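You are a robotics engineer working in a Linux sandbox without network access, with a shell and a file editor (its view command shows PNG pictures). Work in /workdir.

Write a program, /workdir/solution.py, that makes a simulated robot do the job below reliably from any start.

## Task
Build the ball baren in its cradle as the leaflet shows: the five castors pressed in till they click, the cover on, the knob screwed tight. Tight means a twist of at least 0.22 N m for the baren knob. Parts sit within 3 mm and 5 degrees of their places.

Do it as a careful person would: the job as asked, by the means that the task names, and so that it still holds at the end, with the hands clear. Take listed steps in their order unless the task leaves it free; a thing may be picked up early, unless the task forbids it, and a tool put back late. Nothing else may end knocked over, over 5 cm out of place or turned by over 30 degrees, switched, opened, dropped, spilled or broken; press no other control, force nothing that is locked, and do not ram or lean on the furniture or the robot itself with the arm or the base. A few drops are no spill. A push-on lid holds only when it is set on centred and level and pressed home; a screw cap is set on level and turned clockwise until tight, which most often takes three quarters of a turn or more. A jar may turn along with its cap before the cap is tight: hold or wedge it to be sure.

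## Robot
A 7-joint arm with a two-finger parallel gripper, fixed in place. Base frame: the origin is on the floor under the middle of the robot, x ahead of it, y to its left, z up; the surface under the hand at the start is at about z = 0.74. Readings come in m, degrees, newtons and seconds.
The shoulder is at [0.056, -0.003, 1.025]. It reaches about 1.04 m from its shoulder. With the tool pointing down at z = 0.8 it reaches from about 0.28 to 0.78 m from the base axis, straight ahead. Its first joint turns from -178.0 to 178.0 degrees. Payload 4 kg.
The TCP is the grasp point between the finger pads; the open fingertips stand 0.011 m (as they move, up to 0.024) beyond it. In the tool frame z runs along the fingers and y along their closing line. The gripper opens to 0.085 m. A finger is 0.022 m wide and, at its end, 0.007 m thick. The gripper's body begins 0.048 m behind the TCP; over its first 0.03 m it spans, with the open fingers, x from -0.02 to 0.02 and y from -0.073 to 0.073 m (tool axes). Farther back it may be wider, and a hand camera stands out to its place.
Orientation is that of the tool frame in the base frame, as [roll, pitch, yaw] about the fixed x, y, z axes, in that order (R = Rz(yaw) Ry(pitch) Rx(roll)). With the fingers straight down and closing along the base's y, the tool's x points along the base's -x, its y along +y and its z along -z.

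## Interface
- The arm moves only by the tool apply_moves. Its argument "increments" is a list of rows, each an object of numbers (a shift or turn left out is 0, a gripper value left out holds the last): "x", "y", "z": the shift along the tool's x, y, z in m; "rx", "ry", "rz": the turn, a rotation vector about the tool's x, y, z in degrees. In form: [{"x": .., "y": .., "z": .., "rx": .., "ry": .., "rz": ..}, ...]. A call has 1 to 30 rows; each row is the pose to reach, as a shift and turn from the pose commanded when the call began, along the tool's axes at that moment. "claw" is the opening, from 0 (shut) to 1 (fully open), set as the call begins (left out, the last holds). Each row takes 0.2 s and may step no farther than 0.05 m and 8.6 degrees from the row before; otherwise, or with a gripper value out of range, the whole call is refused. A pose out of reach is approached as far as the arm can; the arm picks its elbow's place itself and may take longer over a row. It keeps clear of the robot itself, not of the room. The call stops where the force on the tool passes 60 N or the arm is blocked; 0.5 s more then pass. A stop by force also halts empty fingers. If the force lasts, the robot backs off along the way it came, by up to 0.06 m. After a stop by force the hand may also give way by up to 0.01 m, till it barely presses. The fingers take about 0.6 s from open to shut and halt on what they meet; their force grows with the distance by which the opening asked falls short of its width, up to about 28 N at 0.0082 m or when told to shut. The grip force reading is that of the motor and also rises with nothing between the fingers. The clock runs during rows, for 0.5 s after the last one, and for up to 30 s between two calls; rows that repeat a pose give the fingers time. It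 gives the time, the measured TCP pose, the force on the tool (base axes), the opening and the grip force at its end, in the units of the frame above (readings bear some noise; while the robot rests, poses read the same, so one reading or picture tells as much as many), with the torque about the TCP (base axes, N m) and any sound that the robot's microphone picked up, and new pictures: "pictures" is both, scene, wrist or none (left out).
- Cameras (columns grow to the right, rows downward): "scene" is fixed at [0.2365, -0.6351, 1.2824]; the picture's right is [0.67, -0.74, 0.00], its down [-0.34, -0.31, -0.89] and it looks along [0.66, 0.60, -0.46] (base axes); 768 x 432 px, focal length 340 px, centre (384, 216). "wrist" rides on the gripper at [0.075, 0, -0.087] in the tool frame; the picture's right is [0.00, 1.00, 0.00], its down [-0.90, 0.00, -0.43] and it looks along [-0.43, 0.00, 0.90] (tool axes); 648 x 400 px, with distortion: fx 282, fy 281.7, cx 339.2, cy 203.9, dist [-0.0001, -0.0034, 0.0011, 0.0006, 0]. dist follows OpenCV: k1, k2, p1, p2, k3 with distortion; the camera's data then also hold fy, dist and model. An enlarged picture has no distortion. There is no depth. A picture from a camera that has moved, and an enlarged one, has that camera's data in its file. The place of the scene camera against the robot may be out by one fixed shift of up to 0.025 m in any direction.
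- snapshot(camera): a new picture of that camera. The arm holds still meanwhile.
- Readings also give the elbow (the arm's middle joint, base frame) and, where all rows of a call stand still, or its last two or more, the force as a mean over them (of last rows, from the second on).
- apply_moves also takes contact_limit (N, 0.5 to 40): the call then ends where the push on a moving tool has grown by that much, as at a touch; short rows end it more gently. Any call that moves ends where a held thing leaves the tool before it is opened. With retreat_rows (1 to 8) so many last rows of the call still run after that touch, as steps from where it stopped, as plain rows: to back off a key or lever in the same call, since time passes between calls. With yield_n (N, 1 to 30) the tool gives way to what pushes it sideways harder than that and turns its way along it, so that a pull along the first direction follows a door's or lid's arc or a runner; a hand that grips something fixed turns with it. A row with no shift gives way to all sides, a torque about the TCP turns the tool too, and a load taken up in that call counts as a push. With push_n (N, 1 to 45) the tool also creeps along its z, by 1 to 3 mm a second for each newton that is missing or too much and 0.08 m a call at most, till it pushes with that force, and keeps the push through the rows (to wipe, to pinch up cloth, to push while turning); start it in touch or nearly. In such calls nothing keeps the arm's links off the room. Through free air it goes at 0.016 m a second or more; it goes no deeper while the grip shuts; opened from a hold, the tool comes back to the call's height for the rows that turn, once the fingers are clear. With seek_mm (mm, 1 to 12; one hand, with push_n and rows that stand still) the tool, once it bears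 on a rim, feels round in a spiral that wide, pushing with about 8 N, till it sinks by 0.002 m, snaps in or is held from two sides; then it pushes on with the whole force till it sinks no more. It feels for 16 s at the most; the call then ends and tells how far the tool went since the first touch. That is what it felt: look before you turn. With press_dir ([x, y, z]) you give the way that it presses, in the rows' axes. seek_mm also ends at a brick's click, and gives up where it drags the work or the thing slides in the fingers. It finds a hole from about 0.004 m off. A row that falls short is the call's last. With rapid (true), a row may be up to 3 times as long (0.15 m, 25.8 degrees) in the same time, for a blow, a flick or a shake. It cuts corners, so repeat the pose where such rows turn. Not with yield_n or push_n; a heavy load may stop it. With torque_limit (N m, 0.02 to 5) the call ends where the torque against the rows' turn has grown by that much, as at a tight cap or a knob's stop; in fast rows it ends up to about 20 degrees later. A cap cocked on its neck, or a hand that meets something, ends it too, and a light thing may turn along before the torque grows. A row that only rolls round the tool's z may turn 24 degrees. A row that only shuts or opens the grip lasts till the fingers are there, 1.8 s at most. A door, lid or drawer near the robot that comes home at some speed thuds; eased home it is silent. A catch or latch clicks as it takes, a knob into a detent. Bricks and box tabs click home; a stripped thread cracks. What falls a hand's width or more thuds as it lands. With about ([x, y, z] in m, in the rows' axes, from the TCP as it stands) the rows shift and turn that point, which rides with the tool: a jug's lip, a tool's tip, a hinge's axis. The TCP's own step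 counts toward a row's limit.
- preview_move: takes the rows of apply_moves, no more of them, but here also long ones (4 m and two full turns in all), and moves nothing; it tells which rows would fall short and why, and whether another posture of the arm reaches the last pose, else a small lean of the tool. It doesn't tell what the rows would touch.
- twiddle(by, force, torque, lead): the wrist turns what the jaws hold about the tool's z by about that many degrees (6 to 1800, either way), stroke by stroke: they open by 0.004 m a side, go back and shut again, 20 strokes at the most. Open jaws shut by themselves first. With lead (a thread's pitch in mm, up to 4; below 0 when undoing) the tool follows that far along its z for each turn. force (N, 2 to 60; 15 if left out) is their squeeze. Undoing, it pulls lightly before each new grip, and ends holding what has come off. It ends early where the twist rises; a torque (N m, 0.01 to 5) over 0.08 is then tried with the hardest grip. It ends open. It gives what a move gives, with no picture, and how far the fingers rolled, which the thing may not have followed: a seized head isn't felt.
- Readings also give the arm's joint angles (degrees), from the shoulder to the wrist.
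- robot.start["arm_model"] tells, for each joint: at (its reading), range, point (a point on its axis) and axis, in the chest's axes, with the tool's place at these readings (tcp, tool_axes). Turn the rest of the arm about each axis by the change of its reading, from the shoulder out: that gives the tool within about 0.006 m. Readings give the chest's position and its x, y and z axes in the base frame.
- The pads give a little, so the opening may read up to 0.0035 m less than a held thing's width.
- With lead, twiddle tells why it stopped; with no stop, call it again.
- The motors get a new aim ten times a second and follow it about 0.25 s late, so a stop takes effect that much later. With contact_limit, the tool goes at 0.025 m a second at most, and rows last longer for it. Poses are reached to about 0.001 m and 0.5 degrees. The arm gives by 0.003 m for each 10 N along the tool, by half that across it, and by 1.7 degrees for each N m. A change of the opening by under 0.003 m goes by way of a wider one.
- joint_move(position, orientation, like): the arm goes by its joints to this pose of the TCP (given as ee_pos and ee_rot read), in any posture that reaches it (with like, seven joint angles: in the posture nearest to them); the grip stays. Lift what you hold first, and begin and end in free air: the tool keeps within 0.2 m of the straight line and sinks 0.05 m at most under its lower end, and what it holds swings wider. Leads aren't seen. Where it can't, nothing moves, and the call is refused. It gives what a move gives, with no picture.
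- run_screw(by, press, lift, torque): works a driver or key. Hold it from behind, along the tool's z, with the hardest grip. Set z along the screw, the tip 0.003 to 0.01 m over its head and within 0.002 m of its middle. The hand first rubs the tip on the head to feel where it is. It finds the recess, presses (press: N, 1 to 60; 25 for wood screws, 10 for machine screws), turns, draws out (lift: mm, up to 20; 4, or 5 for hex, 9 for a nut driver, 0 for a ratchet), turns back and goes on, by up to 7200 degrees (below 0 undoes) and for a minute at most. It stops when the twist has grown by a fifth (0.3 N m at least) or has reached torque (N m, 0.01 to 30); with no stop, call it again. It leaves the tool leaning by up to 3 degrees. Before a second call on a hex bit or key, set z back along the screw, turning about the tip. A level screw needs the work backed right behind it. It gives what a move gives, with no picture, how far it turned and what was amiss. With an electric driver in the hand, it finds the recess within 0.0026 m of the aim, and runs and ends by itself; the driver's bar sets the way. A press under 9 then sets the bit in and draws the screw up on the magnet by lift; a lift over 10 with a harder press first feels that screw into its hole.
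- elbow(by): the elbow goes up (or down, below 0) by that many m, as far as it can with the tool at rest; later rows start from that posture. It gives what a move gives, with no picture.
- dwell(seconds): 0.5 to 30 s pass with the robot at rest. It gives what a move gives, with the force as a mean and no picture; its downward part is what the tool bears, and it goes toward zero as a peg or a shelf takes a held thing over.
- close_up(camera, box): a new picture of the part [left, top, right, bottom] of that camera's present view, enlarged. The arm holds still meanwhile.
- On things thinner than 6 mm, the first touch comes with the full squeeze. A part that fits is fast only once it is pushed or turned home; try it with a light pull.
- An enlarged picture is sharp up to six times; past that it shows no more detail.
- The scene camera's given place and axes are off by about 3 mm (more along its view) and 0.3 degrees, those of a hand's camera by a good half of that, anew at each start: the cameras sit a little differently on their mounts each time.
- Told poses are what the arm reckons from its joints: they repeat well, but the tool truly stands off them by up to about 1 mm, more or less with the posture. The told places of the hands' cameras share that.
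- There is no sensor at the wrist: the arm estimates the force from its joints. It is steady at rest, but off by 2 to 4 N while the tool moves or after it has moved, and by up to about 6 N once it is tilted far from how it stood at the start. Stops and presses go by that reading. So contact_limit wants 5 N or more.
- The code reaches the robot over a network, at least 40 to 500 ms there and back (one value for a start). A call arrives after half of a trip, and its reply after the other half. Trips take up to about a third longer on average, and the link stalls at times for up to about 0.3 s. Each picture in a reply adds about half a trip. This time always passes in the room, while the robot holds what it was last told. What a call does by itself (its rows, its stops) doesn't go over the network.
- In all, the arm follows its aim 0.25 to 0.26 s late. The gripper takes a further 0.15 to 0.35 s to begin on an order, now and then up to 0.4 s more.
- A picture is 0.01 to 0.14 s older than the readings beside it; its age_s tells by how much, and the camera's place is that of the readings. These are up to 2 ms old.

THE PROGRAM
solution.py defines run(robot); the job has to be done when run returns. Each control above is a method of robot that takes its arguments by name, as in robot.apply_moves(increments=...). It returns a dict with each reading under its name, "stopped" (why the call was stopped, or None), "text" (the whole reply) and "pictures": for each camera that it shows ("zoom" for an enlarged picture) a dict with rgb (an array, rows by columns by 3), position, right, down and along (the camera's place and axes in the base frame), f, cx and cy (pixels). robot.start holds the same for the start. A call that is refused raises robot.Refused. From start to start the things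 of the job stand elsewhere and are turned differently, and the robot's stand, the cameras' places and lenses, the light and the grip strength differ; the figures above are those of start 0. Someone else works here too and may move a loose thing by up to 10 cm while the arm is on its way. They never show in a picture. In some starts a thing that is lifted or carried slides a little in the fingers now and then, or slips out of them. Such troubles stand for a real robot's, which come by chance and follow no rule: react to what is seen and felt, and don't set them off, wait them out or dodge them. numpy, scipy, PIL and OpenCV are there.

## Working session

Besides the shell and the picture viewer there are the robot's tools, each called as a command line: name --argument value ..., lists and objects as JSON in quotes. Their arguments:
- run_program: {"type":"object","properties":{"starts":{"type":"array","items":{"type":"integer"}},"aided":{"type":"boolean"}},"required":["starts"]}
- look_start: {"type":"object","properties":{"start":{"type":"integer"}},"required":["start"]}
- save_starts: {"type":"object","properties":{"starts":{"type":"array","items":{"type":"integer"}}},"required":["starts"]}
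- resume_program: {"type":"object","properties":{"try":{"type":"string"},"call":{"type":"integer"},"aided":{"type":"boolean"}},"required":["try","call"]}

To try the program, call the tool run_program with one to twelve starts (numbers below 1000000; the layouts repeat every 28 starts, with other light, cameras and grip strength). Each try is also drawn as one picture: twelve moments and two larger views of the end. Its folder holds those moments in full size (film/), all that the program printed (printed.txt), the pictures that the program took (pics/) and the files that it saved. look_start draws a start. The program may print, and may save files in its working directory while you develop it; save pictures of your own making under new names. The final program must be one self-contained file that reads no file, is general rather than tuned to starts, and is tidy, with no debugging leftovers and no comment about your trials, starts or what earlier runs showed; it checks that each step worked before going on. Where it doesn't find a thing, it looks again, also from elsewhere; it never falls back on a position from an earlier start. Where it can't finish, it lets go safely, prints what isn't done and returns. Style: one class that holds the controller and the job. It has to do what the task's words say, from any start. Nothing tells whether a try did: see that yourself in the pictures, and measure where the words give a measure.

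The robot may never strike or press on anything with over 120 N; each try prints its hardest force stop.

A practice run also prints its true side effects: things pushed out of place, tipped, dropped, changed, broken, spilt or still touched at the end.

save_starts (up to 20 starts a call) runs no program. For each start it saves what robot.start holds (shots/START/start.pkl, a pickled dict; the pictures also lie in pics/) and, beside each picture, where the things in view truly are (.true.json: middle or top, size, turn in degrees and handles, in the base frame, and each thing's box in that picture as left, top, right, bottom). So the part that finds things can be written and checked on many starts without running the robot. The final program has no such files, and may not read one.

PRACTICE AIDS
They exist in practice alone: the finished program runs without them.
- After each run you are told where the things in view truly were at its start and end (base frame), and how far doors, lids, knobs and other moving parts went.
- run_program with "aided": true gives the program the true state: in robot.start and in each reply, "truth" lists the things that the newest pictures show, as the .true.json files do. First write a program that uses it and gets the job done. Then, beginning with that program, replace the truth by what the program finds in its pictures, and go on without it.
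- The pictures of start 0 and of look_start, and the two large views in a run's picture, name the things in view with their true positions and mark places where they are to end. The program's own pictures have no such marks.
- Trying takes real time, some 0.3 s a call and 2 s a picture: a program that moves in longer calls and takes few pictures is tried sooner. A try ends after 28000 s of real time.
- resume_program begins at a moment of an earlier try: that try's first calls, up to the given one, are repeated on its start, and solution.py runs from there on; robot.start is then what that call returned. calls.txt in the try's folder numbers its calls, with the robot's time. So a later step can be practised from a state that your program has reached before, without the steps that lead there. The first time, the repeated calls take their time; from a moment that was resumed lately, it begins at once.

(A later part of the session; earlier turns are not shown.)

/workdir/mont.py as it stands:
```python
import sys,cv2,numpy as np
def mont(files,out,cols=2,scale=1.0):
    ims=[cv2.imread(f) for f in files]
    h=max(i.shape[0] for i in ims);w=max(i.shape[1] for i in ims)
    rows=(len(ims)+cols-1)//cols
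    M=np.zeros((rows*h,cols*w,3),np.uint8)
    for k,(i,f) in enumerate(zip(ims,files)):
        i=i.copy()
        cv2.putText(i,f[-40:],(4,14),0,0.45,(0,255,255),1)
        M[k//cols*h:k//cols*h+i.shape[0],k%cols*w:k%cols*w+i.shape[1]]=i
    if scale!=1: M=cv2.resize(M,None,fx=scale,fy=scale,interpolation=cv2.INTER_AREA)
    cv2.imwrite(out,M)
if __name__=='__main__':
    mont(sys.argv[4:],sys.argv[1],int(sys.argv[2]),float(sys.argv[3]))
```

View /workdir/v/a.png

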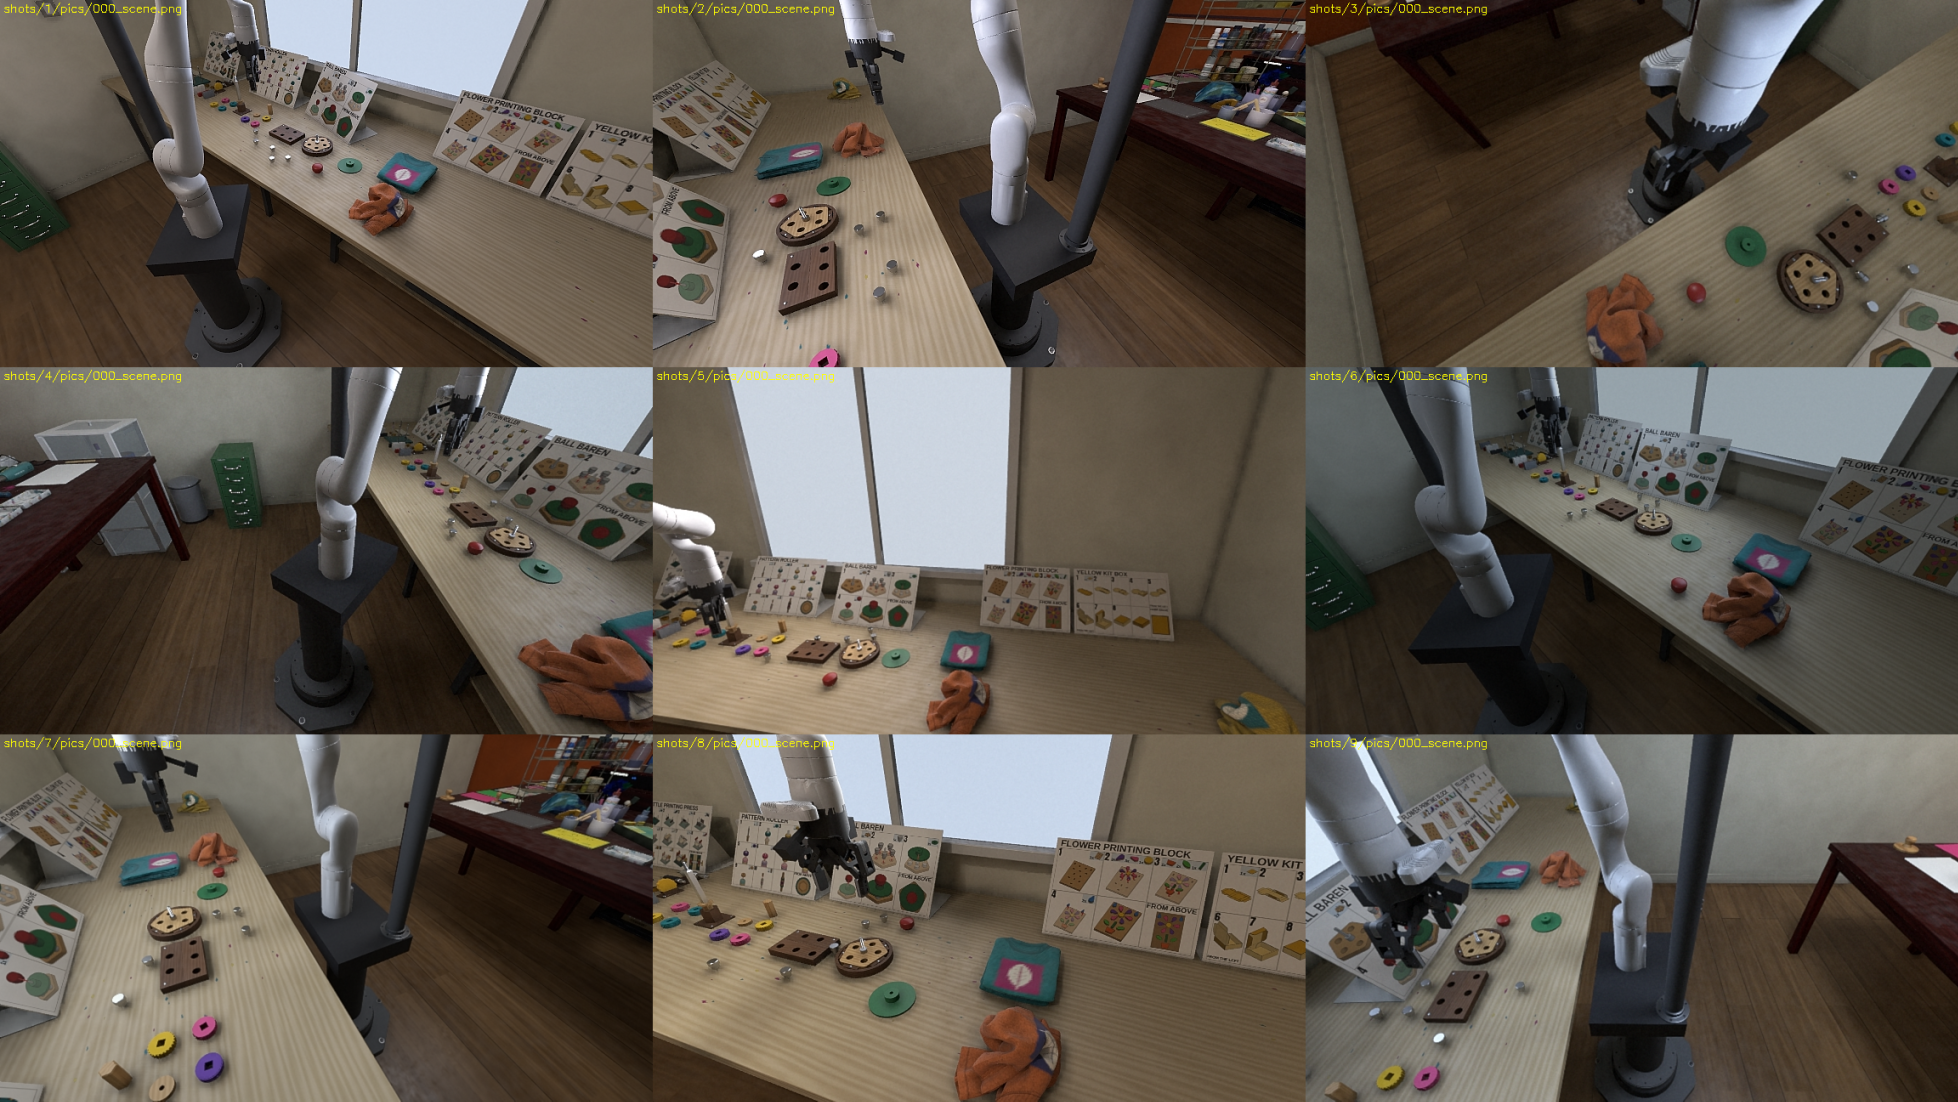

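View /workdir/v/b.png

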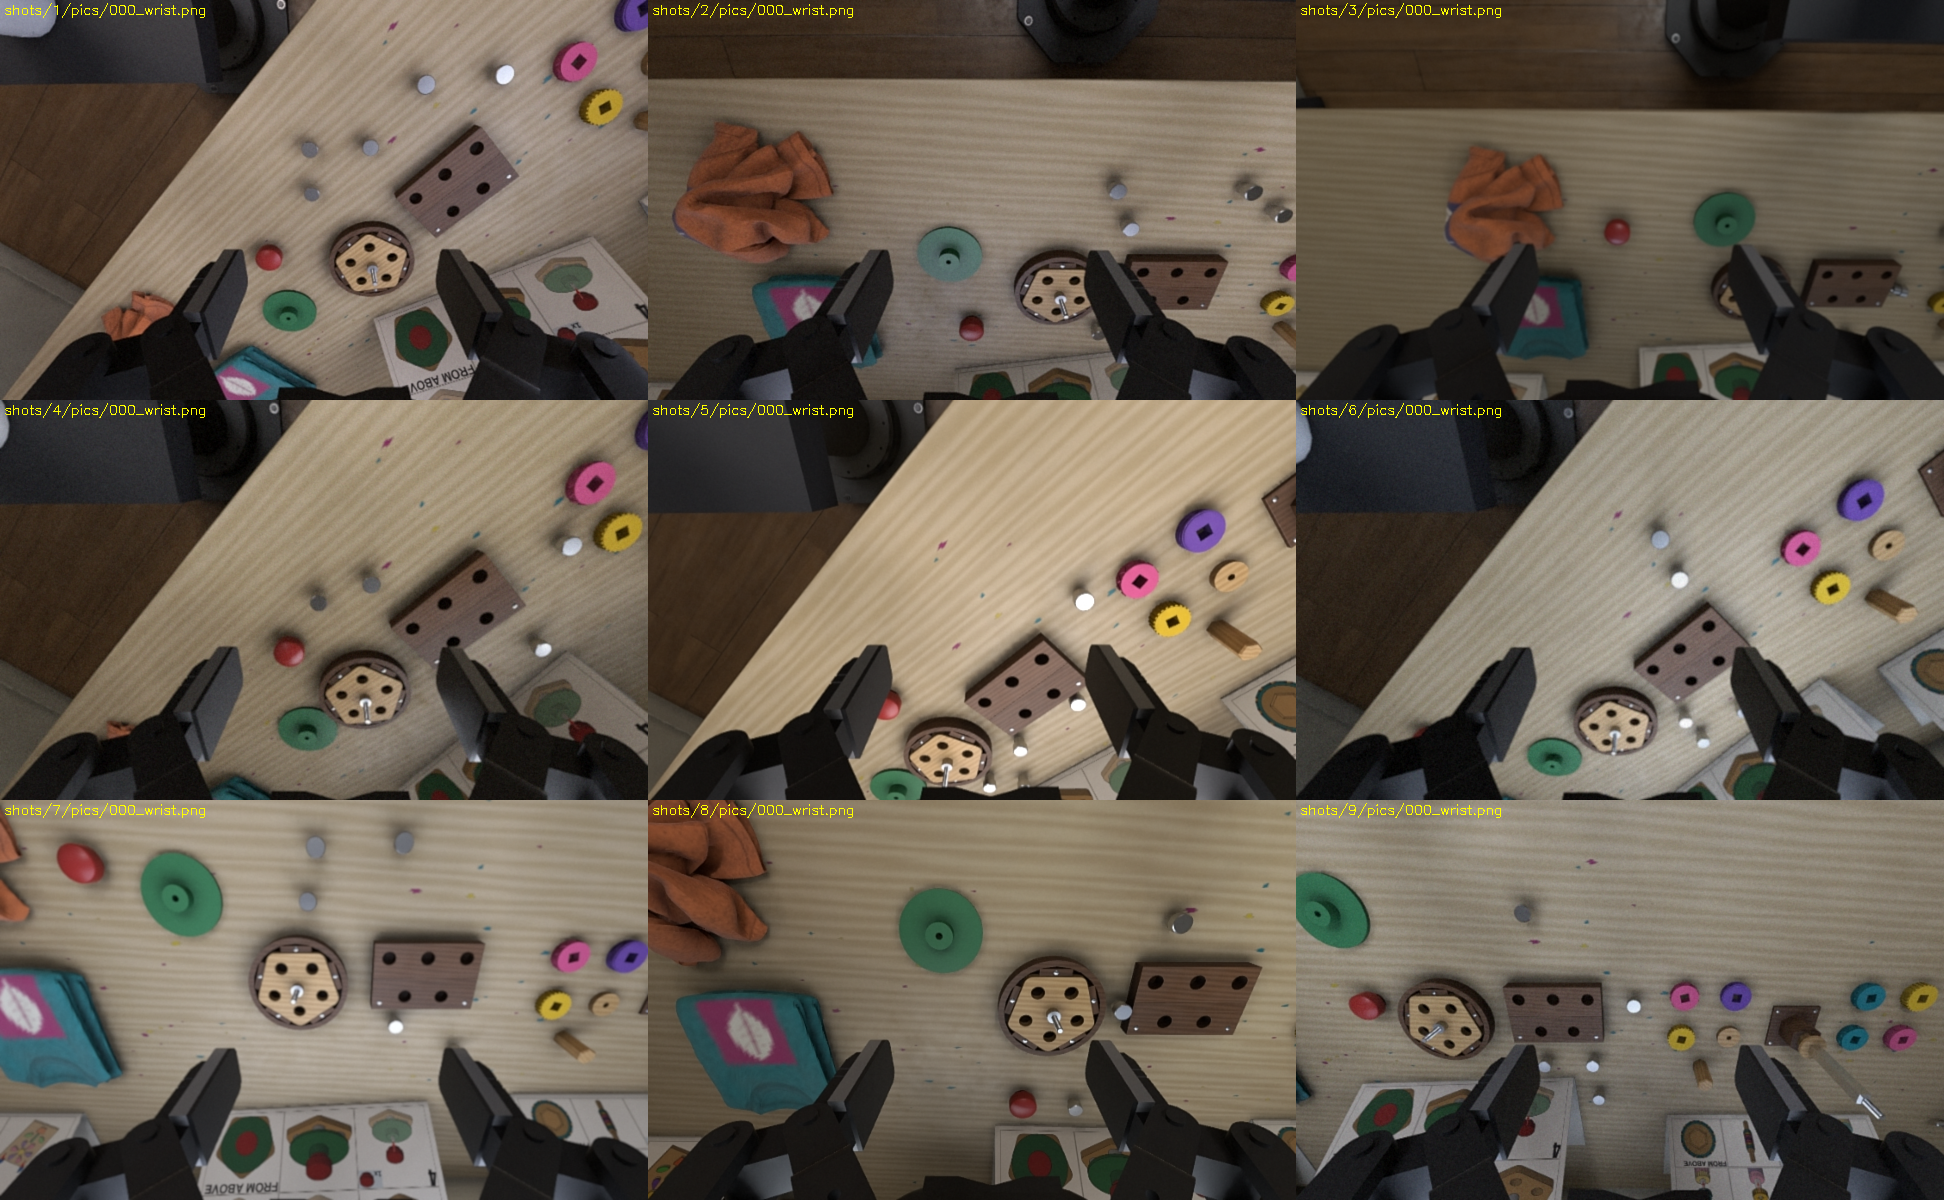

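```bash
cd /workdir && mkdir -p dev && cat > dev/base.py <<'EOF'
import math, pickle, json
import numpy as np, cv2
from scipy.spatial.transform import Rotation as Rot

def down(yaw):
    """tool pointing down; yaw = azimuth of the way the camera looks (-tool x)"""
    c, s = math.cos(math.radians(yaw)), math.sin(math.radians(yaw))
    return np.array([[-c, -s, 0], [-s, c, 0], [0, 0, -1.0]])

class Base:
    def __init__(self, robot):
        self.r = robot
        self.last = robot.start
        self.sync()
        self.n = 0
    def sync(self):
        self.p = np.array(self.last['ee_pos'], float)
        self.R = Rot.from_euler('xyz', self.last['ee_rot'], degrees=True).as_matrix()
    def rows(self, p, R, step=0.04, turn=8.0):
        d = self.R.T @ (np.array(p) - self.p)
        rv = Rot.from_matrix(self.R.T @ R).as_rotvec(degrees=True)
        n = max(1, math.ceil(np.linalg.norm(d) / step), math.ceil(np.linalg.norm(rv) / turn))
        return [dict(zip(('x','y','z','rx','ry','rz'), map(float, np.r_[d, rv] * k / n))) for k in range(1, n + 1)]
    def go(self, p, R=None, step=0.04, turn=8.0, claw=None, verbose=False, **kw):
        R = self.R if R is None else R
        rows = self.rows(p, R, step, turn)
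        if claw is not None:
            for r in rows: r['claw'] = claw
        self.last = self.r.apply_moves(increments=rows[:30], **kw)
        if verbose or self.last['stopped']: print(self.last['text'])
        if self.last['stopped'] or len(rows) > 30:
            self.sync()
            if len(rows) > 30 and not self.last['stopped']: return self.go(p, R, step, turn, claw, verbose, **kw)
        else:
            self.p, self.R = np.array(p, float), R
        return self.last
    def brief(self, tag=''):
        l = self.last
        print(tag, 't', l['time'], 'p', l['ee_pos'], 'r', l['ee_rot'], 'F', l['ft_force'], 'M', l['moment'], 'o', l['opening'], 'g', l['grasp_force'], l['stopped'], {k: v for k, v in l.items() if 'sound' in k})
    def proj(self, pic, P):
        d = np.array(P) - pic['position']
        z = d @ pic['along']
        return np.array([pic['cx'] + pic['f'] * (d @ pic['right']) / z, pic['cy'] + pic.get('fy', pic['f']) * (d @ pic['down']) / z])
    def snap(self, cam='wrist'):
        return self.r.snapshot(camera=cam)['pictures'][cam]
    def zoom(self, pic, P, w, cam='wrist'):
        u, v = self.proj(pic, P)
        H, W = pic['rgb'].shape[:2]
        h = w * H / W
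        l = min(max(u - w / 2, 0), W - w); t = min(max(v - h / 2, 0), H - h)
        return self.r.close_up(camera=cam, box=[int(l), int(t), int(l + w), int(t + h)])
EOF
cat > dev/e1.py <<'EOF'
def run(robot):
    b = Base(robot)
    print(robot.start.get('truth'))
    # start 3
    b.go([0.5, -0.1, 1.0], down(0), pictures='both', verbose=True)
    print(b.last['truth'])
    tilt = Rot.from_euler('y', -35, degrees=True).as_matrix() @ down(0)
    b.go([0.55, 0.0, 1.0], tilt, pictures='wrist', verbose=True)
    print(b.last['truth'])
    pic = b.last['pictures']['wrist']
    r = robot.close_up(camera='wrist', box=[160, 60, 500, 270])
    print(r['text'], {k: (v if k != 'rgb' else v.shape) for k, v in r['pictures']['zoom'].items()}, r.keys())
    for P in ([0.463, 0.236, 0.754], [0.595, 0.193, 0.751], [0.659, 0.018, 0.752], [0.445, -0.17, 0.751], [0.461, -0.359, 0.756], [0.6,-0.05,0.78]):
        b.go([P[0] - 0.05, P[1], 0.85], down(0), pictures='wrist')
        pic = b.last['pictures']['wrist']
        r = b.zoom(pic, P, 108 if P[1]>0 or P[1]<-0.3 else 250)
        b.brief()
EOF
cat dev/base.py dev/e1.py > solution.py
```

```text
(no output)
```

run_program --starts '[3]' --aided true

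```text
start 3: the program ran to its end; ended at 22 s after 15 calls; force stops 0; side effects: none; picture: runs/003_start3/film.png
truly, at the start (base frame, m): baren cover middle [0.445, -0.17, 0.751], turned -20.0 degrees; ball castor middle [0.463, 0.236, 0.754], turned -15.0 degrees; ball castor middle [0.716, 0.132, 0.754], turned -64.0 degrees; ball castor middle [0.595, 0.193, 0.751], turned 7.0 degrees; ball castor middle [0.712, -0.028, 0.754], turned -103.0 degrees; ball castor middle [0.659, 0.018, 0.752], turned -93.0 degrees; baren knob middle [0.461, -0.359, 0.756], turned 90.0 degrees; orange t-shirt middle [0.425, -0.556, 0.772], its own corners (two of the hem, then the upper outer ends) [[0.457, -0.577, 0.741], [0.457, -0.558, 0.743], [0.409, -0.465, 0.741], [0.489, -0.617, 0.746]], the middle of its top edge [0.314, -0.59, 0.744], 21% lying open
truly, at the end (base frame, m): baren cover middle [0.445, -0.17, 0.751], turned -20.0 degrees; ball castor middle [0.463, 0.236, 0.754], turned -15.0 degrees; ball castor middle [0.716, 0.132, 0.754], turned -64.0 degrees; ball castor middle [0.595, 0.193, 0.751], turned 7.0 degrees; ball castor middle [0.712, -0.028, 0.754], turned -103.0 degrees; ball castor middle [0.659, 0.018, 0.752], turned -93.0 degrees; baren knob middle [0.461, -0.359, 0.756], turned 90.0 degrees; baren sole middle [0.6, -0.1, 0.784], turned -90.0 degrees; baren leaflet middle [0.858, -0.101, 0.873], turned -86.0 degrees; diamond pattern ring middle [0.55, 0.305, 0.748], turned -76.0 degrees; ribbed ring middle [0.63, 0.305, 0.748], turned -102.0 degrees
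ilt': 0, 'foot_top_z': [0.74, 0.767]}, {'name': 'ball castor', 'centre': [0.595, 0.193, 0.751], 'size': [0.024, 0.024, 0.027], 'yaw': 7.0, 'tilt': 74, 'foot_top_z': [0.731, 0.77]}, {'name': 'ball castor', 'centre': [0.712, -0.028, 0.754], 'size': [0.024, 0.024, 0.027], 'yaw': -103.0, 'tilt': 0, 'foot_top_z': [0.74, 0.767]}, {'name': 'ball castor', 'centre': [0.659, 0.018, 0.752], 'size': [0.024, 0.024, 0.027], 'yaw': -93.0, 'tilt': 90, 'foot_top_z': [0.735, 0.768]}, {'name': 'baren knob', 'centre': [0.461, -0.359, 0.756], 'size': [0.046, 0.046, 0.033], 'yaw': 90.0, 'tilt': 0, 'foot_top_z': [0.74, 0.773]}, {'name': 'baren sole', 'centre': [0.6, -0.1, 0.784], 'size': [0.123, 0.117, 0.059], 'yaw': -90.0, 'tilt': 0, 'foot_top_z': [0.754, 0.813]}, {'name': 'baren leaflet', 'centre': [0.858, -0.101, 0.873], 'size': [0.42, 0.193, 0.265], 'yaw': -86.0, 'tilt': 0, 'foot_top_z': [0.74, 1.005]}, {'name': 'diamond pattern ring', 'centre': [0.55, 0.305, 0.748], 'size': [0.048, 0.048, 0.016], 'yaw': -76.0, 'tilt': 0, 'foot_top_z': [0.74, 0.756]}, {'name': 'ribbed ring', 'centre': [0.63, 0.305, 0.748], 'size': [0.048, 0.048, 0.016], 'yaw': -102.0, 'tilt': 0, 'foot_top_z': [0.74, 0.756]}, {'name': 'roller handle', 'centre': [0.695, 0.345, 0.77], 'size': [0.024, 0.028, 0.06], 'yaw': 90.0, 'tilt': 0, 'foot_top_z': [0.74, 0.8]}]
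1.89 times; it has an f, cx and cy of its own {'position': array([ 4.3790e-01, -2.0000e-04,  1.0285e+00]), 'right': array([-2.e-04,  1.e+00, -9.e-04]), 'down': array([4.923e-01, 8.000e-04, 8.704e-01]), 'along': array([ 8.704e-01, -3.000e-04, -4.923e-01]), 'f': 531.9, 'cx': 341.9, 'cy': 273.0, 'age_s': 0.052, 'rgb': (398, 648, 3)} dict_keys(['stopped', 'text', '1.89 times; it has an f, cx and cy of its own', 'truth', 'pictures'])
 t 8.1 p [0.4128, 0.2371, 0.8499] r [-179.6, 0.1, 179.8] F [-1.2, -0.1, -0.3] M [0.11, -0.1, 0.03] o 0.0853 g 0.2 None {}
 t 10.3 p [0.5446, 0.193, 0.8499] r [-179.8, -0.2, 179.8] F [-0.8, 0.1, -0.3] M [-0.07, -0.1, 0.08] o 0.0853 g 0.0 None {}
 t 12.7 p [0.6084, 0.0175, 0.8502] r [179.9, -0.1, -180.0] F [0.2, 0.7, 0.0] M [-0.03, 0.09, 0.05] o 0.0853 g 0.0 None {}
 t 15.8 p [0.3944, -0.1701, 0.8499] r [-180.0, 0.2, 179.9] F [-0.5, 0.3, -0.6] M [-0.09, -0.12, 0.17] o 0.0853 g 0.0 None {}
 t 18.1 p [0.4109, -0.3597, 0.85] r [179.8, 0.0, -180.0] F [-0.5, 0.8, 0.3] M [-0.18, 0.05, 0.01] o 0.0853 g 0.0 None {}
 t 21.2 p [0.5498, -0.05, 0.8498] r [-179.7, 0.0, 179.9] F [-0.6, 0.3, 0.0] M [0.04, -0.09, -0.04] o 0.0853 g 0.2 None {}
```

```bash
cd /workdir && ls -R runs | head -60 && cat runs/003_start3/calls.txt | cut -c1-200; head -c 2500 runs/003_start3/printed.txt
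```

```text
runs:
003_start3

runs/003_start3:
calls.txt
film
film.png
pics
printed.txt
solution.py

runs/003_start3/film:
00_0s.png
01_0s.png
02_3s.png
03_3s.png
04_8s.png
05_8s.png
06_16s.png
07_16s.png
08_21s.png
09_21s.png
10_22s.png
11_22s.png

runs/003_start3/pics:
000_scene.json
000_scene.png
000_wrist.json
000_wrist.png
001_scene.json
001_scene.png
001_wrist.json
001_wrist.png
002_wrist.json
002_wrist.png
003_zoom.json
003_zoom.png
004_wrist.json
004_wrist.png
006_zoom.json
006_zoom.png
007_wrist.json
007_wrist.png
008_zoom.json
008_zoom.png
009_wrist.json
009_wrist.png
010_zoom.json
010_zoom.png
011_wrist.json
011_wrist.png
013_zoom.json
013_zoom.png
014_wrist.json
014_wrist.png
015_zoom.json
015_zoom.png
016_wrist.json
016_wrist.png
1 2.5 s apply_moves
2 4.8 s apply_moves
3 5.2 s close_up
4 8.1 s apply_moves
5 8.5 s close_up
6 10.3 s apply_moves
7 10.7 s close_up
8 12.7 s apply_moves
9 13.1 s close_up
10 15.8 s apply_moves
11 16.2 s close_up
12 18.1 s apply_moves
13 18.5 s close_up
14 21.2 s apply_moves
15 21.7 s close_up
[{'name': 'baren cover', 'centre': [0.445, -0.17, 0.751], 'size': [0.108, 0.108, 0.022], 'yaw': -20.0, 'tilt': 0, 'foot_top_z': [0.74, 0.762]}, {'name': 'ball castor', 'centre': [0.463, 0.236, 0.754], 'size': [0.024, 0.024, 0.027], 'yaw': -15.0, 'tilt': 0, 'foot_top_z': [0.74, 0.767]}, {'name': 'ball castor', 'centre': [0.716, 0.132, 0.754], 'size': [0.024, 0.024, 0.027], 'yaw': -64.0, 'tilt': 0, 'foot_top_z': [0.74, 0.767]}, {'name': 'ball castor', 'centre': [0.595, 0.193, 0.751], 'size': [0.024, 0.024, 0.027], 'yaw': 7.0, 'tilt': 74, 'foot_top_z': [0.731, 0.77]}, {'name': 'ball castor', 'centre': [0.712, -0.028, 0.754], 'size': [0.024, 0.024, 0.027], 'yaw': -103.0, 'tilt': 0, 'foot_top_z': [0.74, 0.767]}, {'name': 'ball castor', 'centre': [0.659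, 0.018, 0.752], 'size': [0.024, 0.024, 0.027], 'yaw': -93.0, 'tilt': 90, 'foot_top_z': [0.735, 0.768]}, {'name': 'baren knob', 'centre': [0.461, -0.359, 0.756], 'size': [0.046, 0.046, 0.033], 'yaw': 90.0, 'tilt': 0, 'foot_top_z': [0.74, 0.773]}, {'name': 'orange t-shirt', 'centre': [0.425, -0.556, 0.772], 'corners': [[0.314, -0.59, 0.744], [0.511, -0.633, 0.745], [0.492, -0.48, 0.745], [0.325, -0.481, 0.743]], 'top_z': 0.852, 'own_corners': [[0.457, -0.577, 0.741], [0.457, -0.558, 0.743], [0.409, -0.465, 0.741], [0.489, -0.617, 0.746]], 'lies_open': 0.21, 'neck': [0.314, -0.59, 0.744]}]
time: 2.5
ee_pos: [0.5005, -0.0996, 0.9998]
ee_rot: [-179.9, -0.2, -180.0]
ft_force: [0.6, 0.3, -0.9]
moment: [-0.02, 0.12, 0.04]
opening: 0.0853
grasp_force: 0.0
joint angles: [-20.5, 22.4, -11.1, 87.6, 4.7, 70.6, -171.4]
elbow: [0.208, -0.0611, 1.4138]
joints allow a turn about the tool's z of: [10.0, -360.0]
chest position: [-0.0001, -0.0, 1.0249]
chest axes: [[1.0, 0.0, 0.0], [0.0, 1.0, 0.0], [0.0, 0.0, 1.0]]
[{'name': 'baren cover', 'centre': [0.445, -0.17, 0.751], 'size': [0.108, 0.108, 0.022], 'yaw': -20.0, 'tilt': 0, 'foot_top_z': [0.74, 0.762]}, {'name': 'ball castor', 'centre': [0.463, 0.236, 0.754], 'size': [0.024, 0.024, 0.027], 'yaw': -15.0, 'tilt': 0, 'foot_top_z': [0.74, 0.767]}, {'name': 'ball castor', 'centre': [0.716, 0.132, 0.754], 'size': [0.024, 0.024, 0.027], 'yaw': -64.0, 'tilt': 0, 'foot_top_z': [0.74, 0.767]}, {'name': 'ball castor', 'centre': [0.595, 0.193, 0.751], 'size': [0.024, 0.024, 0.027], 'yaw': 7.0, 'tilt': 74, 'foot_top_z': [0.731, 0.77]}, {'name': 'ball castor', 'centre': [0.712, -0.028, 0.754], 'size': [0.024, 0.024, 0.027], 'yaw': -103.0, 'tilt': 0, 'foot_top_z': [0.74, 0.767]}, {'name': 'ball
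```

View /workdir/runs/003_start3/film.png

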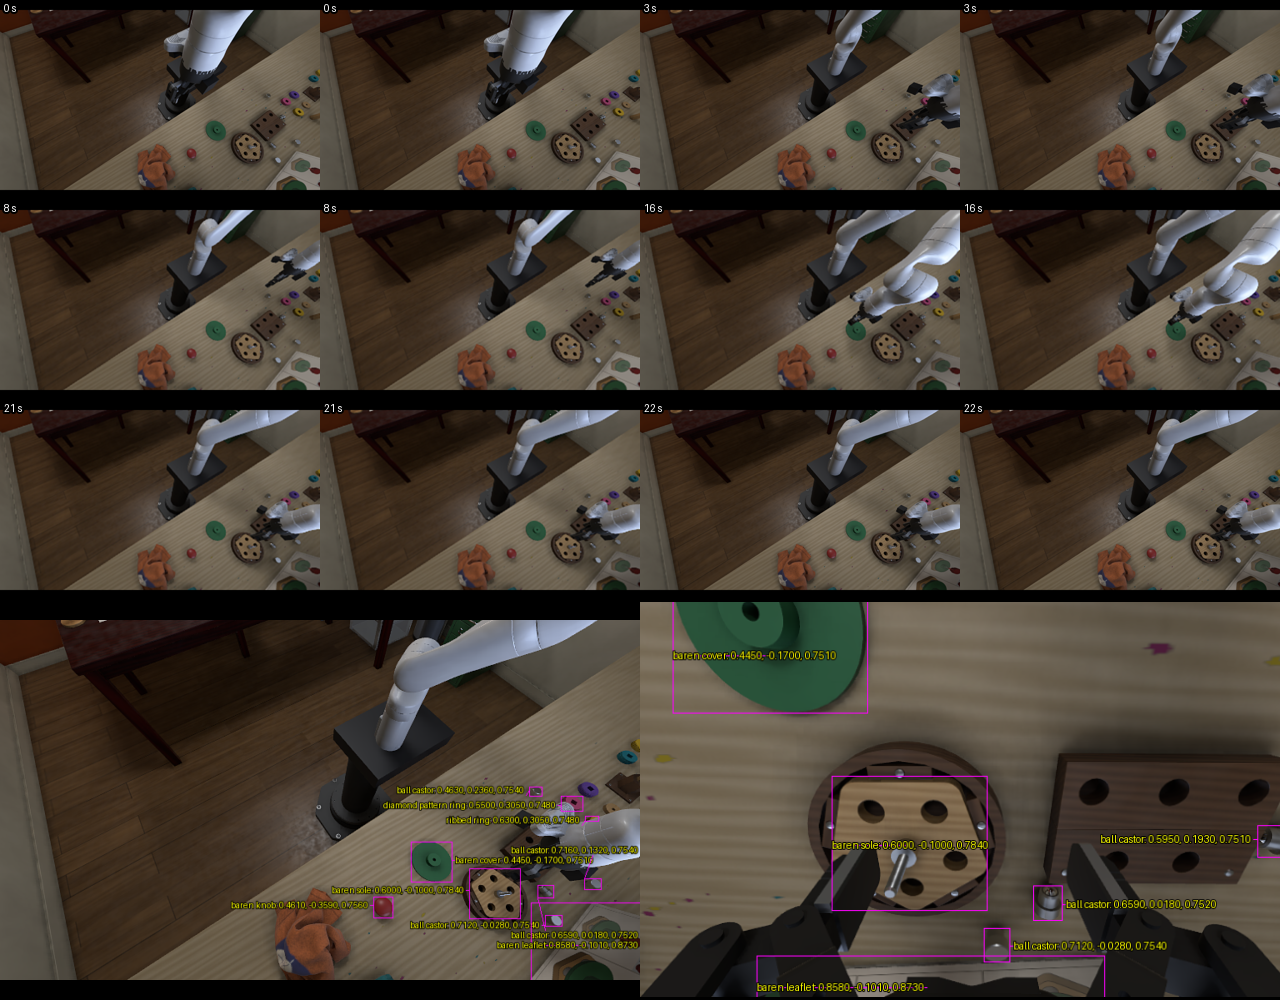

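```bash
cd /workdir && P=runs/003_start3/pics; python3 mont.py v/a.png 3 1 $P/003_zoom.png $P/006_zoom.png $P/008_zoom.png $P/010_zoom.png $P/013_zoom.png $P/015_zoom.png; ls $P | tail -5
```

```text
015_zoom.png
016_wrist.json
016_wrist.png
018_zoom.json
018_zoom.png
```

View /workdir/v/a.png

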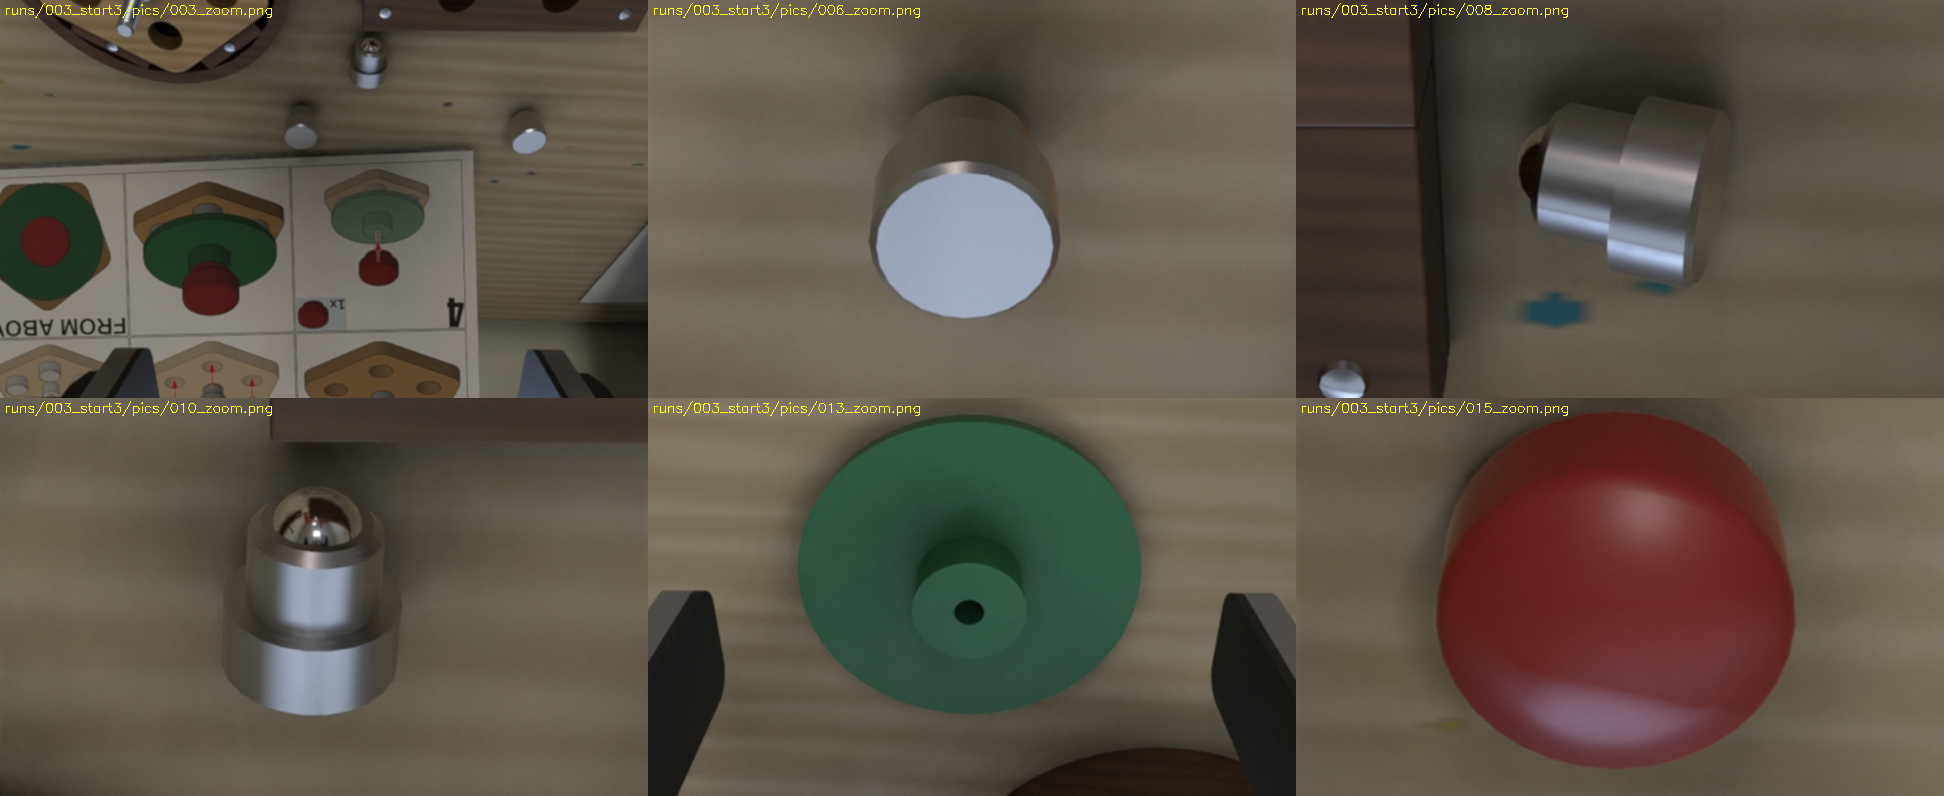

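```bash
cd /workdir && cat > dev/e2.py <<'EOF'
def run(robot):
    b = Base(robot)
    robot.close_up(camera='scene', box=[250, 130, 500, 270])
    robot.close_up(camera='scene', box=[246, 260, 374, 332])
    robot.close_up(camera='scene', box=[295, 300, 423, 372])
    b.go([0.45, -0.1, 1.0], down(0))
    tilt = Rot.from_euler('y', 25.5, degrees=True).as_matrix() @ down(0)
    b.go([0.6, -0.1, 1.0], tilt, pictures='wrist', verbose=True)
    print(b.last['truth'])
    b.go([0.62, -0.1, 0.87], tilt, pictures='wrist', verbose=True)
    pic = b.last['pictures']['wrist']
    b.zoom(pic, [0.6,-0.1,0.77], 330)
    b.go([0.45, -0.1, 1.0], down(0))
    b.go([0.45, -0.1, 1.0], down(90), verbose=True)
    b.go([0.45, -0.1, 1.0], down(180), verbose=True, pictures='both')
    b.go([0.45, -0.1, 1.0], down(90), verbose=True)
    tilt = Rot.from_euler('x', 25, degrees=True).as_matrix() @ down(90)
    b.go([0.42, -0.25, 0.95], tilt)
    b.go([0.42, -0.25, 0.80], tilt, pictures='both', verbose=True)
    pic = b.last['pictures']['wrist']
    b.zoom(pic, [0.408,-0.079,0.754], 108)
    b.zoom(b.last['pictures']['scene'], [0.42,-0.28,0.86], 300, 'scene')
    b.go([0.42, -0.25, 0.95], tilt)
EOF
cat dev/base.py dev/e2.py > solution.py
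```

```text
(no output)
```

run_program --starts '[0]' --aided true

```text
start 0: the program ran to its end; ended at 23 s after 16 calls; force stops 0; side effects: none; picture: runs/004_start0/film.png
truly, at the start (base frame, m): baren cover middle [0.617, -0.32, 0.751], turned 99.0 degrees; ball castor middle [0.689, 0.045, 0.754], turned -115.0 degrees; ball castor middle [0.637, 0.197, 0.754], turned 177.0 degrees; ball castor middle [0.408, -0.079, 0.754], turned 120.0 degrees; ball castor middle [0.709, -0.101, 0.754], turned -26.0 degrees; ball castor middle [0.457, -0.096, 0.754], turned -134.0 degrees; baren knob middle [0.515, -0.207, 0.756], turned 154.0 degrees; orange t-shirt middle [0.425, -0.556, 0.772], its own corners (two of the hem, then the upper outer ends) [[0.457, -0.577, 0.741], [0.457, -0.558, 0.743], [0.409, -0.465, 0.741], [0.489, -0.617, 0.746]], the middle of its top edge [0.314, -0.59, 0.744], 21% lying open
truly, at the end (base frame, m): baren cover middle [0.617, -0.32, 0.751], turned 99.0 degrees; ball castor middle [0.689, 0.045, 0.754], turned -115.0 degrees; ball castor middle [0.408, -0.079, 0.754], turned 120.0 degrees; ball castor middle [0.709, -0.101, 0.754], turned -26.0 degrees; ball castor middle [0.457, -0.096, 0.754], turned -134.0 degrees; baren knob middle [0.515, -0.207, 0.756], turned 154.0 degrees; baren sole middle [0.6, -0.1, 0.784], turned -90.0 degrees; folded teal t-shirt middle [0.675, -0.524, 0.771], turned -89.0 degrees; folded teal t-shirt middle [0.685, -0.52, 0.75], turned -91.0 degrees
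 [0.74, 0.767]}, {'name': 'baren knob', 'centre': [0.515, -0.207, 0.756], 'size': [0.046, 0.046, 0.033], 'yaw': 154.0, 'tilt': 0, 'foot_top_z': [0.74, 0.773]}, {'name': 'baren sole', 'centre': [0.6, -0.1, 0.784], 'size': [0.123, 0.117, 0.059], 'yaw': -90.0, 'tilt': 0, 'foot_top_z': [0.754, 0.813]}, {'name': 'baren leaflet', 'centre': [0.905, 0.016, 0.873], 'size': [0.42, 0.193, 0.265], 'yaw': -105.0, 'tilt': 0, 'foot_top_z': [0.74, 1.005]}]
time: 6.5
ee_pos: [0.6132, -0.1012, 0.8705]
ee_rot: [-180.0, -23.9, -179.9]
ft_force: [-0.1, 0.0, 0.4]
moment: [-0.02, -0.09, 0.29]
opening: 0.0852
grasp_force: 0.1
joint angles: [-6.7, 63.5, 6.7, 37.2, -1.5, 102.9, -169.0]
elbow: [0.4338, -0.0492, 1.2121]
joints allow a turn about the tool's z of: [10.0, -360.0]
chest position: [0.0, -0.0, 1.0249]
chest axes: [[1.0, 0.0, 0.0], [0.0, 1.0, 0.0], [0.0, 0.0, 1.0]]
time: 12.2
ee_pos: [0.4403, -0.1004, 0.995]
ee_rot: [-178.1, -0.1, -89.8]
ft_force: [0.4, 1.0, -0.1]
moment: [-0.19, 0.07, 0.14]
opening: 0.0852
grasp_force: 0.1
joint angles: [-23.3, 13.8, -10.0, 100.8, 2.3, 63.7, -77.2]
elbow: [0.1488, -0.044, 1.434]
joints allow a turn about the tool's z of: [100.0, -320.0]
chest position: [0.0, -0.0, 1.0249]
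chest axes: [[1.0, 0.0, 0.0], [0.0, 1.0, 0.0], [0.0, 0.0, 1.0]]
time: 15.2
ee_pos: [0.4407, -0.1005, 0.9945]
ee_rot: [180.0, -1.8, 0.0]
ft_force: [1.3, -0.5, 0.6]
moment: [0.05, 0.31, -0.01]
opening: 0.0852
grasp_force: 0.1
joint angles: [-35.6, 15.4, -25.7, 100.3, 6.9, 64.2, 7.9]
elbow: [0.145, -0.068, 1.431]
joints allow a turn about the tool's z of: [190.0, -230.0]
chest position: [0.0, -0.0, 1.0249]
chest axes: [[1.0, 0.0, 0.0], [0.0, 1.0, 0.0], [0.0, 0.0, 1.0]]
time: 18.2
ee_pos: [0.44, -0.1003, 0.9942]
ee_rot: [-178.1, -0.1, -90.0]
ft_force: [0.4, -0.7, 0.3]
moment: [0.06, 0.09, 0.07]
opening: 0.0852
grasp_force: 0.1
joint angles: [-21.9, 13.7, -8.3, 101.0, 1.8, 63.6, -76.9]
elbow: [0.15, -0.0419, 1.4338]
joints allow a turn about the tool's z of: [100.0, -320.0]
chest position: [0.0, -0.0, 1.0249]
chest axes: [[1.0, 0.0, 0.0], [0.0, 1.0, 0.0], [0.0, 0.0, 1.0]]
time: 21.2
ee_pos: [0.4163, -0.2501, 0.7935]
ee_rot: [-178.0, 25.2, -89.1]
ft_force: [0.4, 1.9, 0.3]
moment: [-0.28, 0.11, 0.07]
opening: 0.0852
grasp_force: 0.1
joint angles: [-52.6, 47.8, -7.8, 91.3, -14.6, 59.6, -33.7]
elbow: [0.2451, -0.25, 1.3083]
joints allow a turn about the tool's z of: [180.0, -270.0]
chest position: [0.0, -0.0, 1.0249]
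chest axes: [[1.0, 0.0, 0.0], [0.0, 1.0, 0.0], [0.0, 0.0, 1.0]]
```

```bash
cd /workdir && head -16 runs/004_start0/printed.txt | cut -c1-400; P=runs/004_start0/pics; ls $P | grep png; python3 mont.py v/a.png 3 0.85 $P/*zoom.png
```

```text
time: 5.1
ee_pos: [0.5898, -0.1012, 0.9998]
ee_rot: [-180.0, -23.8, -179.9]
ft_force: [-0.9, 0.5, 0.6]
moment: [-0.23, -0.11, 0.21]
opening: 0.0852
grasp_force: 0.0
joint angles: [-7.5, 55.9, 5.8, 30.0, 0.0, 117.5, -168.2]
elbow: [0.4049, -0.051, 1.26]
out of reach, approached as far as the arm can: row 4 (row 4: joint 6 at its end (1 is at the shoulder); short by 0.01 m and 2.0 degrees)
joints allow a turn about the tool's z of: [10.0, -350.0]
chest position: [0.0, -0.0, 1.0249]
chest axes: [[1.0, 0.0, 0.0], [0.0, 1.0, 0.0], [0.0, 0.0, 1.0]]
[{'name': 'baren cover', 'centre': [0.617, -0.32, 0.751], 'size': [0.108, 0.108, 0.022], 'yaw': 99.0, 'tilt': 0, 'foot_top_z': [0.74, 0.762]}, {'name': 'ball castor', 'centre': [0.689, 0.045, 0.754], 'size': [0.024, 0.024, 0.027], 'yaw': -115.0, 'tilt': 0, 'foot_top_z': [0.74, 0.767]}, {'name': 'ball castor', 'centre': [0.637, 0.197, 0.754], 'size': [0.024, 0.024, 0.027], 'yaw': 177.0, 'tilt': 0, 
time: 6.5
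ee_pos: [0.6132, -0.1012, 0.8705]
000_scene.png
000_wrist.png
001_zoom.png
002_zoom.png
003_zoom.png
005_wrist.png
007_wrist.png
008_zoom.png
012_scene.png
012_wrist.png
015_scene.png
015_wrist.png
016_zoom.png
017_zoom.png
```

View /workdir/v/a.png

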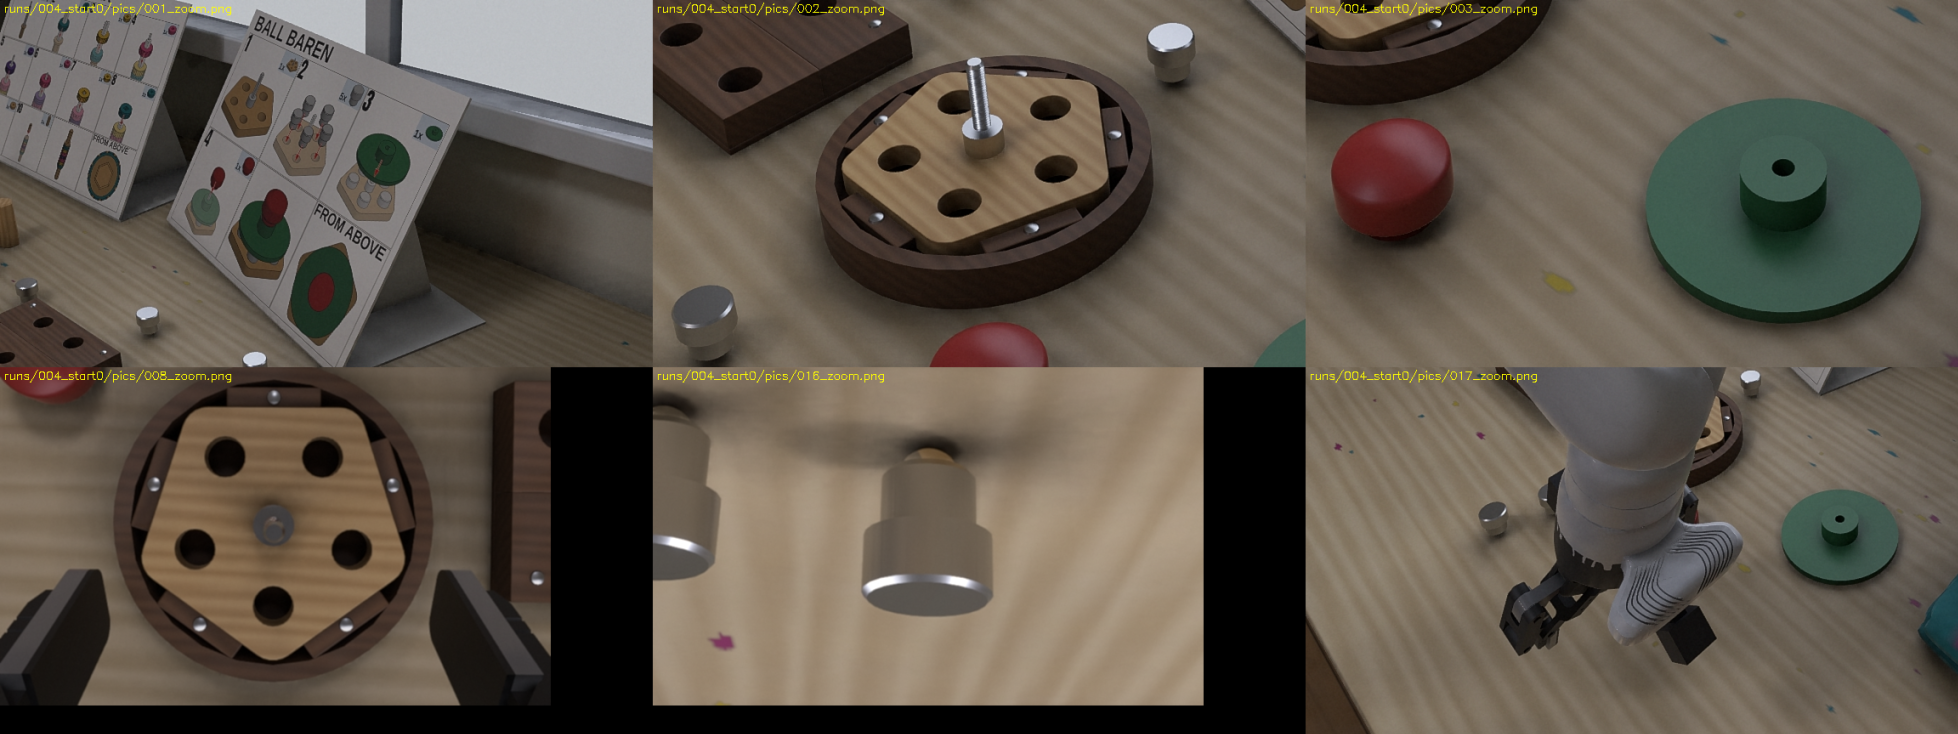

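```bash
cd /workdir && cat > dev/util.py <<'EOF'
import json, numpy as np, cv2
def load(path):
    path=path.replace('.png','')
    d=json.load(open(path+'.json'))
    p={k:(np.array(v,float) if isinstance(v,list) else v) for k,v in d.items()}
    p['rgb']=cv2.imread(path+'.png')[:,:,::-1].copy()
    return p
def proj(p,P):
    d=np.asarray(P,float)-p['position']; z=d@p['along']
    return np.stack([p['cx']+p['f']*(d@p['right'])/z,p['cy']+p.get('fy',p['f'])*(d@p['down'])/z],-1)
def plane(p,o,a,b,half,res):
    """resample picture on plane o + u a + v b"""
    g=np.arange(-half,half+res/2,res)
    P=np.array(o)+g[None,:,None]*np.array(a)-g[:,None,None]*np.array(b)
    uv=proj(p,P).astype(np.float32)
    return cv2.remap(p['rgb'][:,:,::-1].copy(),uv[...,0],uv[...,1],cv2.INTER_CUBIC)
def grid(im,half,res,step=0.005):
    im=im.copy(); n=im.shape[0]
    for k in range(-int(half/step),int(half/step)+1):
        c=int(round((k*step+half)/res))
        im[c%n,::4]=(0,255,255); im[::4,c%n]=(0,255,255)
        cv2.putText(im,f'{k*step*1000:.0f}',(c+2,12),0,0.4,(0,255,255)); cv2.putText(im,f'{-k*step*1000:.0f}',(2,c-2),0,0.4,(0,255,255))
    return im
def side(p,o,half,res,step=0.005):
    d=np.array(o)-p['position']; d[2]=0; d/=np.linalg.norm(d)
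    a=np.cross(d,[0,0,1.])
    return grid(plane(p,o,a,[0,0,1.],half,res),half,res,step)
EOF
cat > dev/m1.py <<'EOF'
from util import *
p=load('runs/004_start0/pics/016_zoom')
a=side(p,[0.408,-0.079,0.755],0.02,0.00005)
p=load('runs/004_start0/pics/008_zoom')
b=grid(plane(p,[0.6,-0.1,0.770],[0,-1,0],[1,0,0],0.1,0.00025),0.1,0.00025,0.01)
cv2.imwrite('v/a.png',np.hstack([a,b]))
EOF
PYTHONPATH=dev python3 dev/m1.py
```

```text
Traceback (most recent call last):
  File "/workdir/dev/m1.py", line 1, in <module>
    from util import *
  File "/workdir/dev/util.py", line 1, in <module>
    import json, numpy as np, cv2
ModuleNotFoundError: No module named 'cv2'
```

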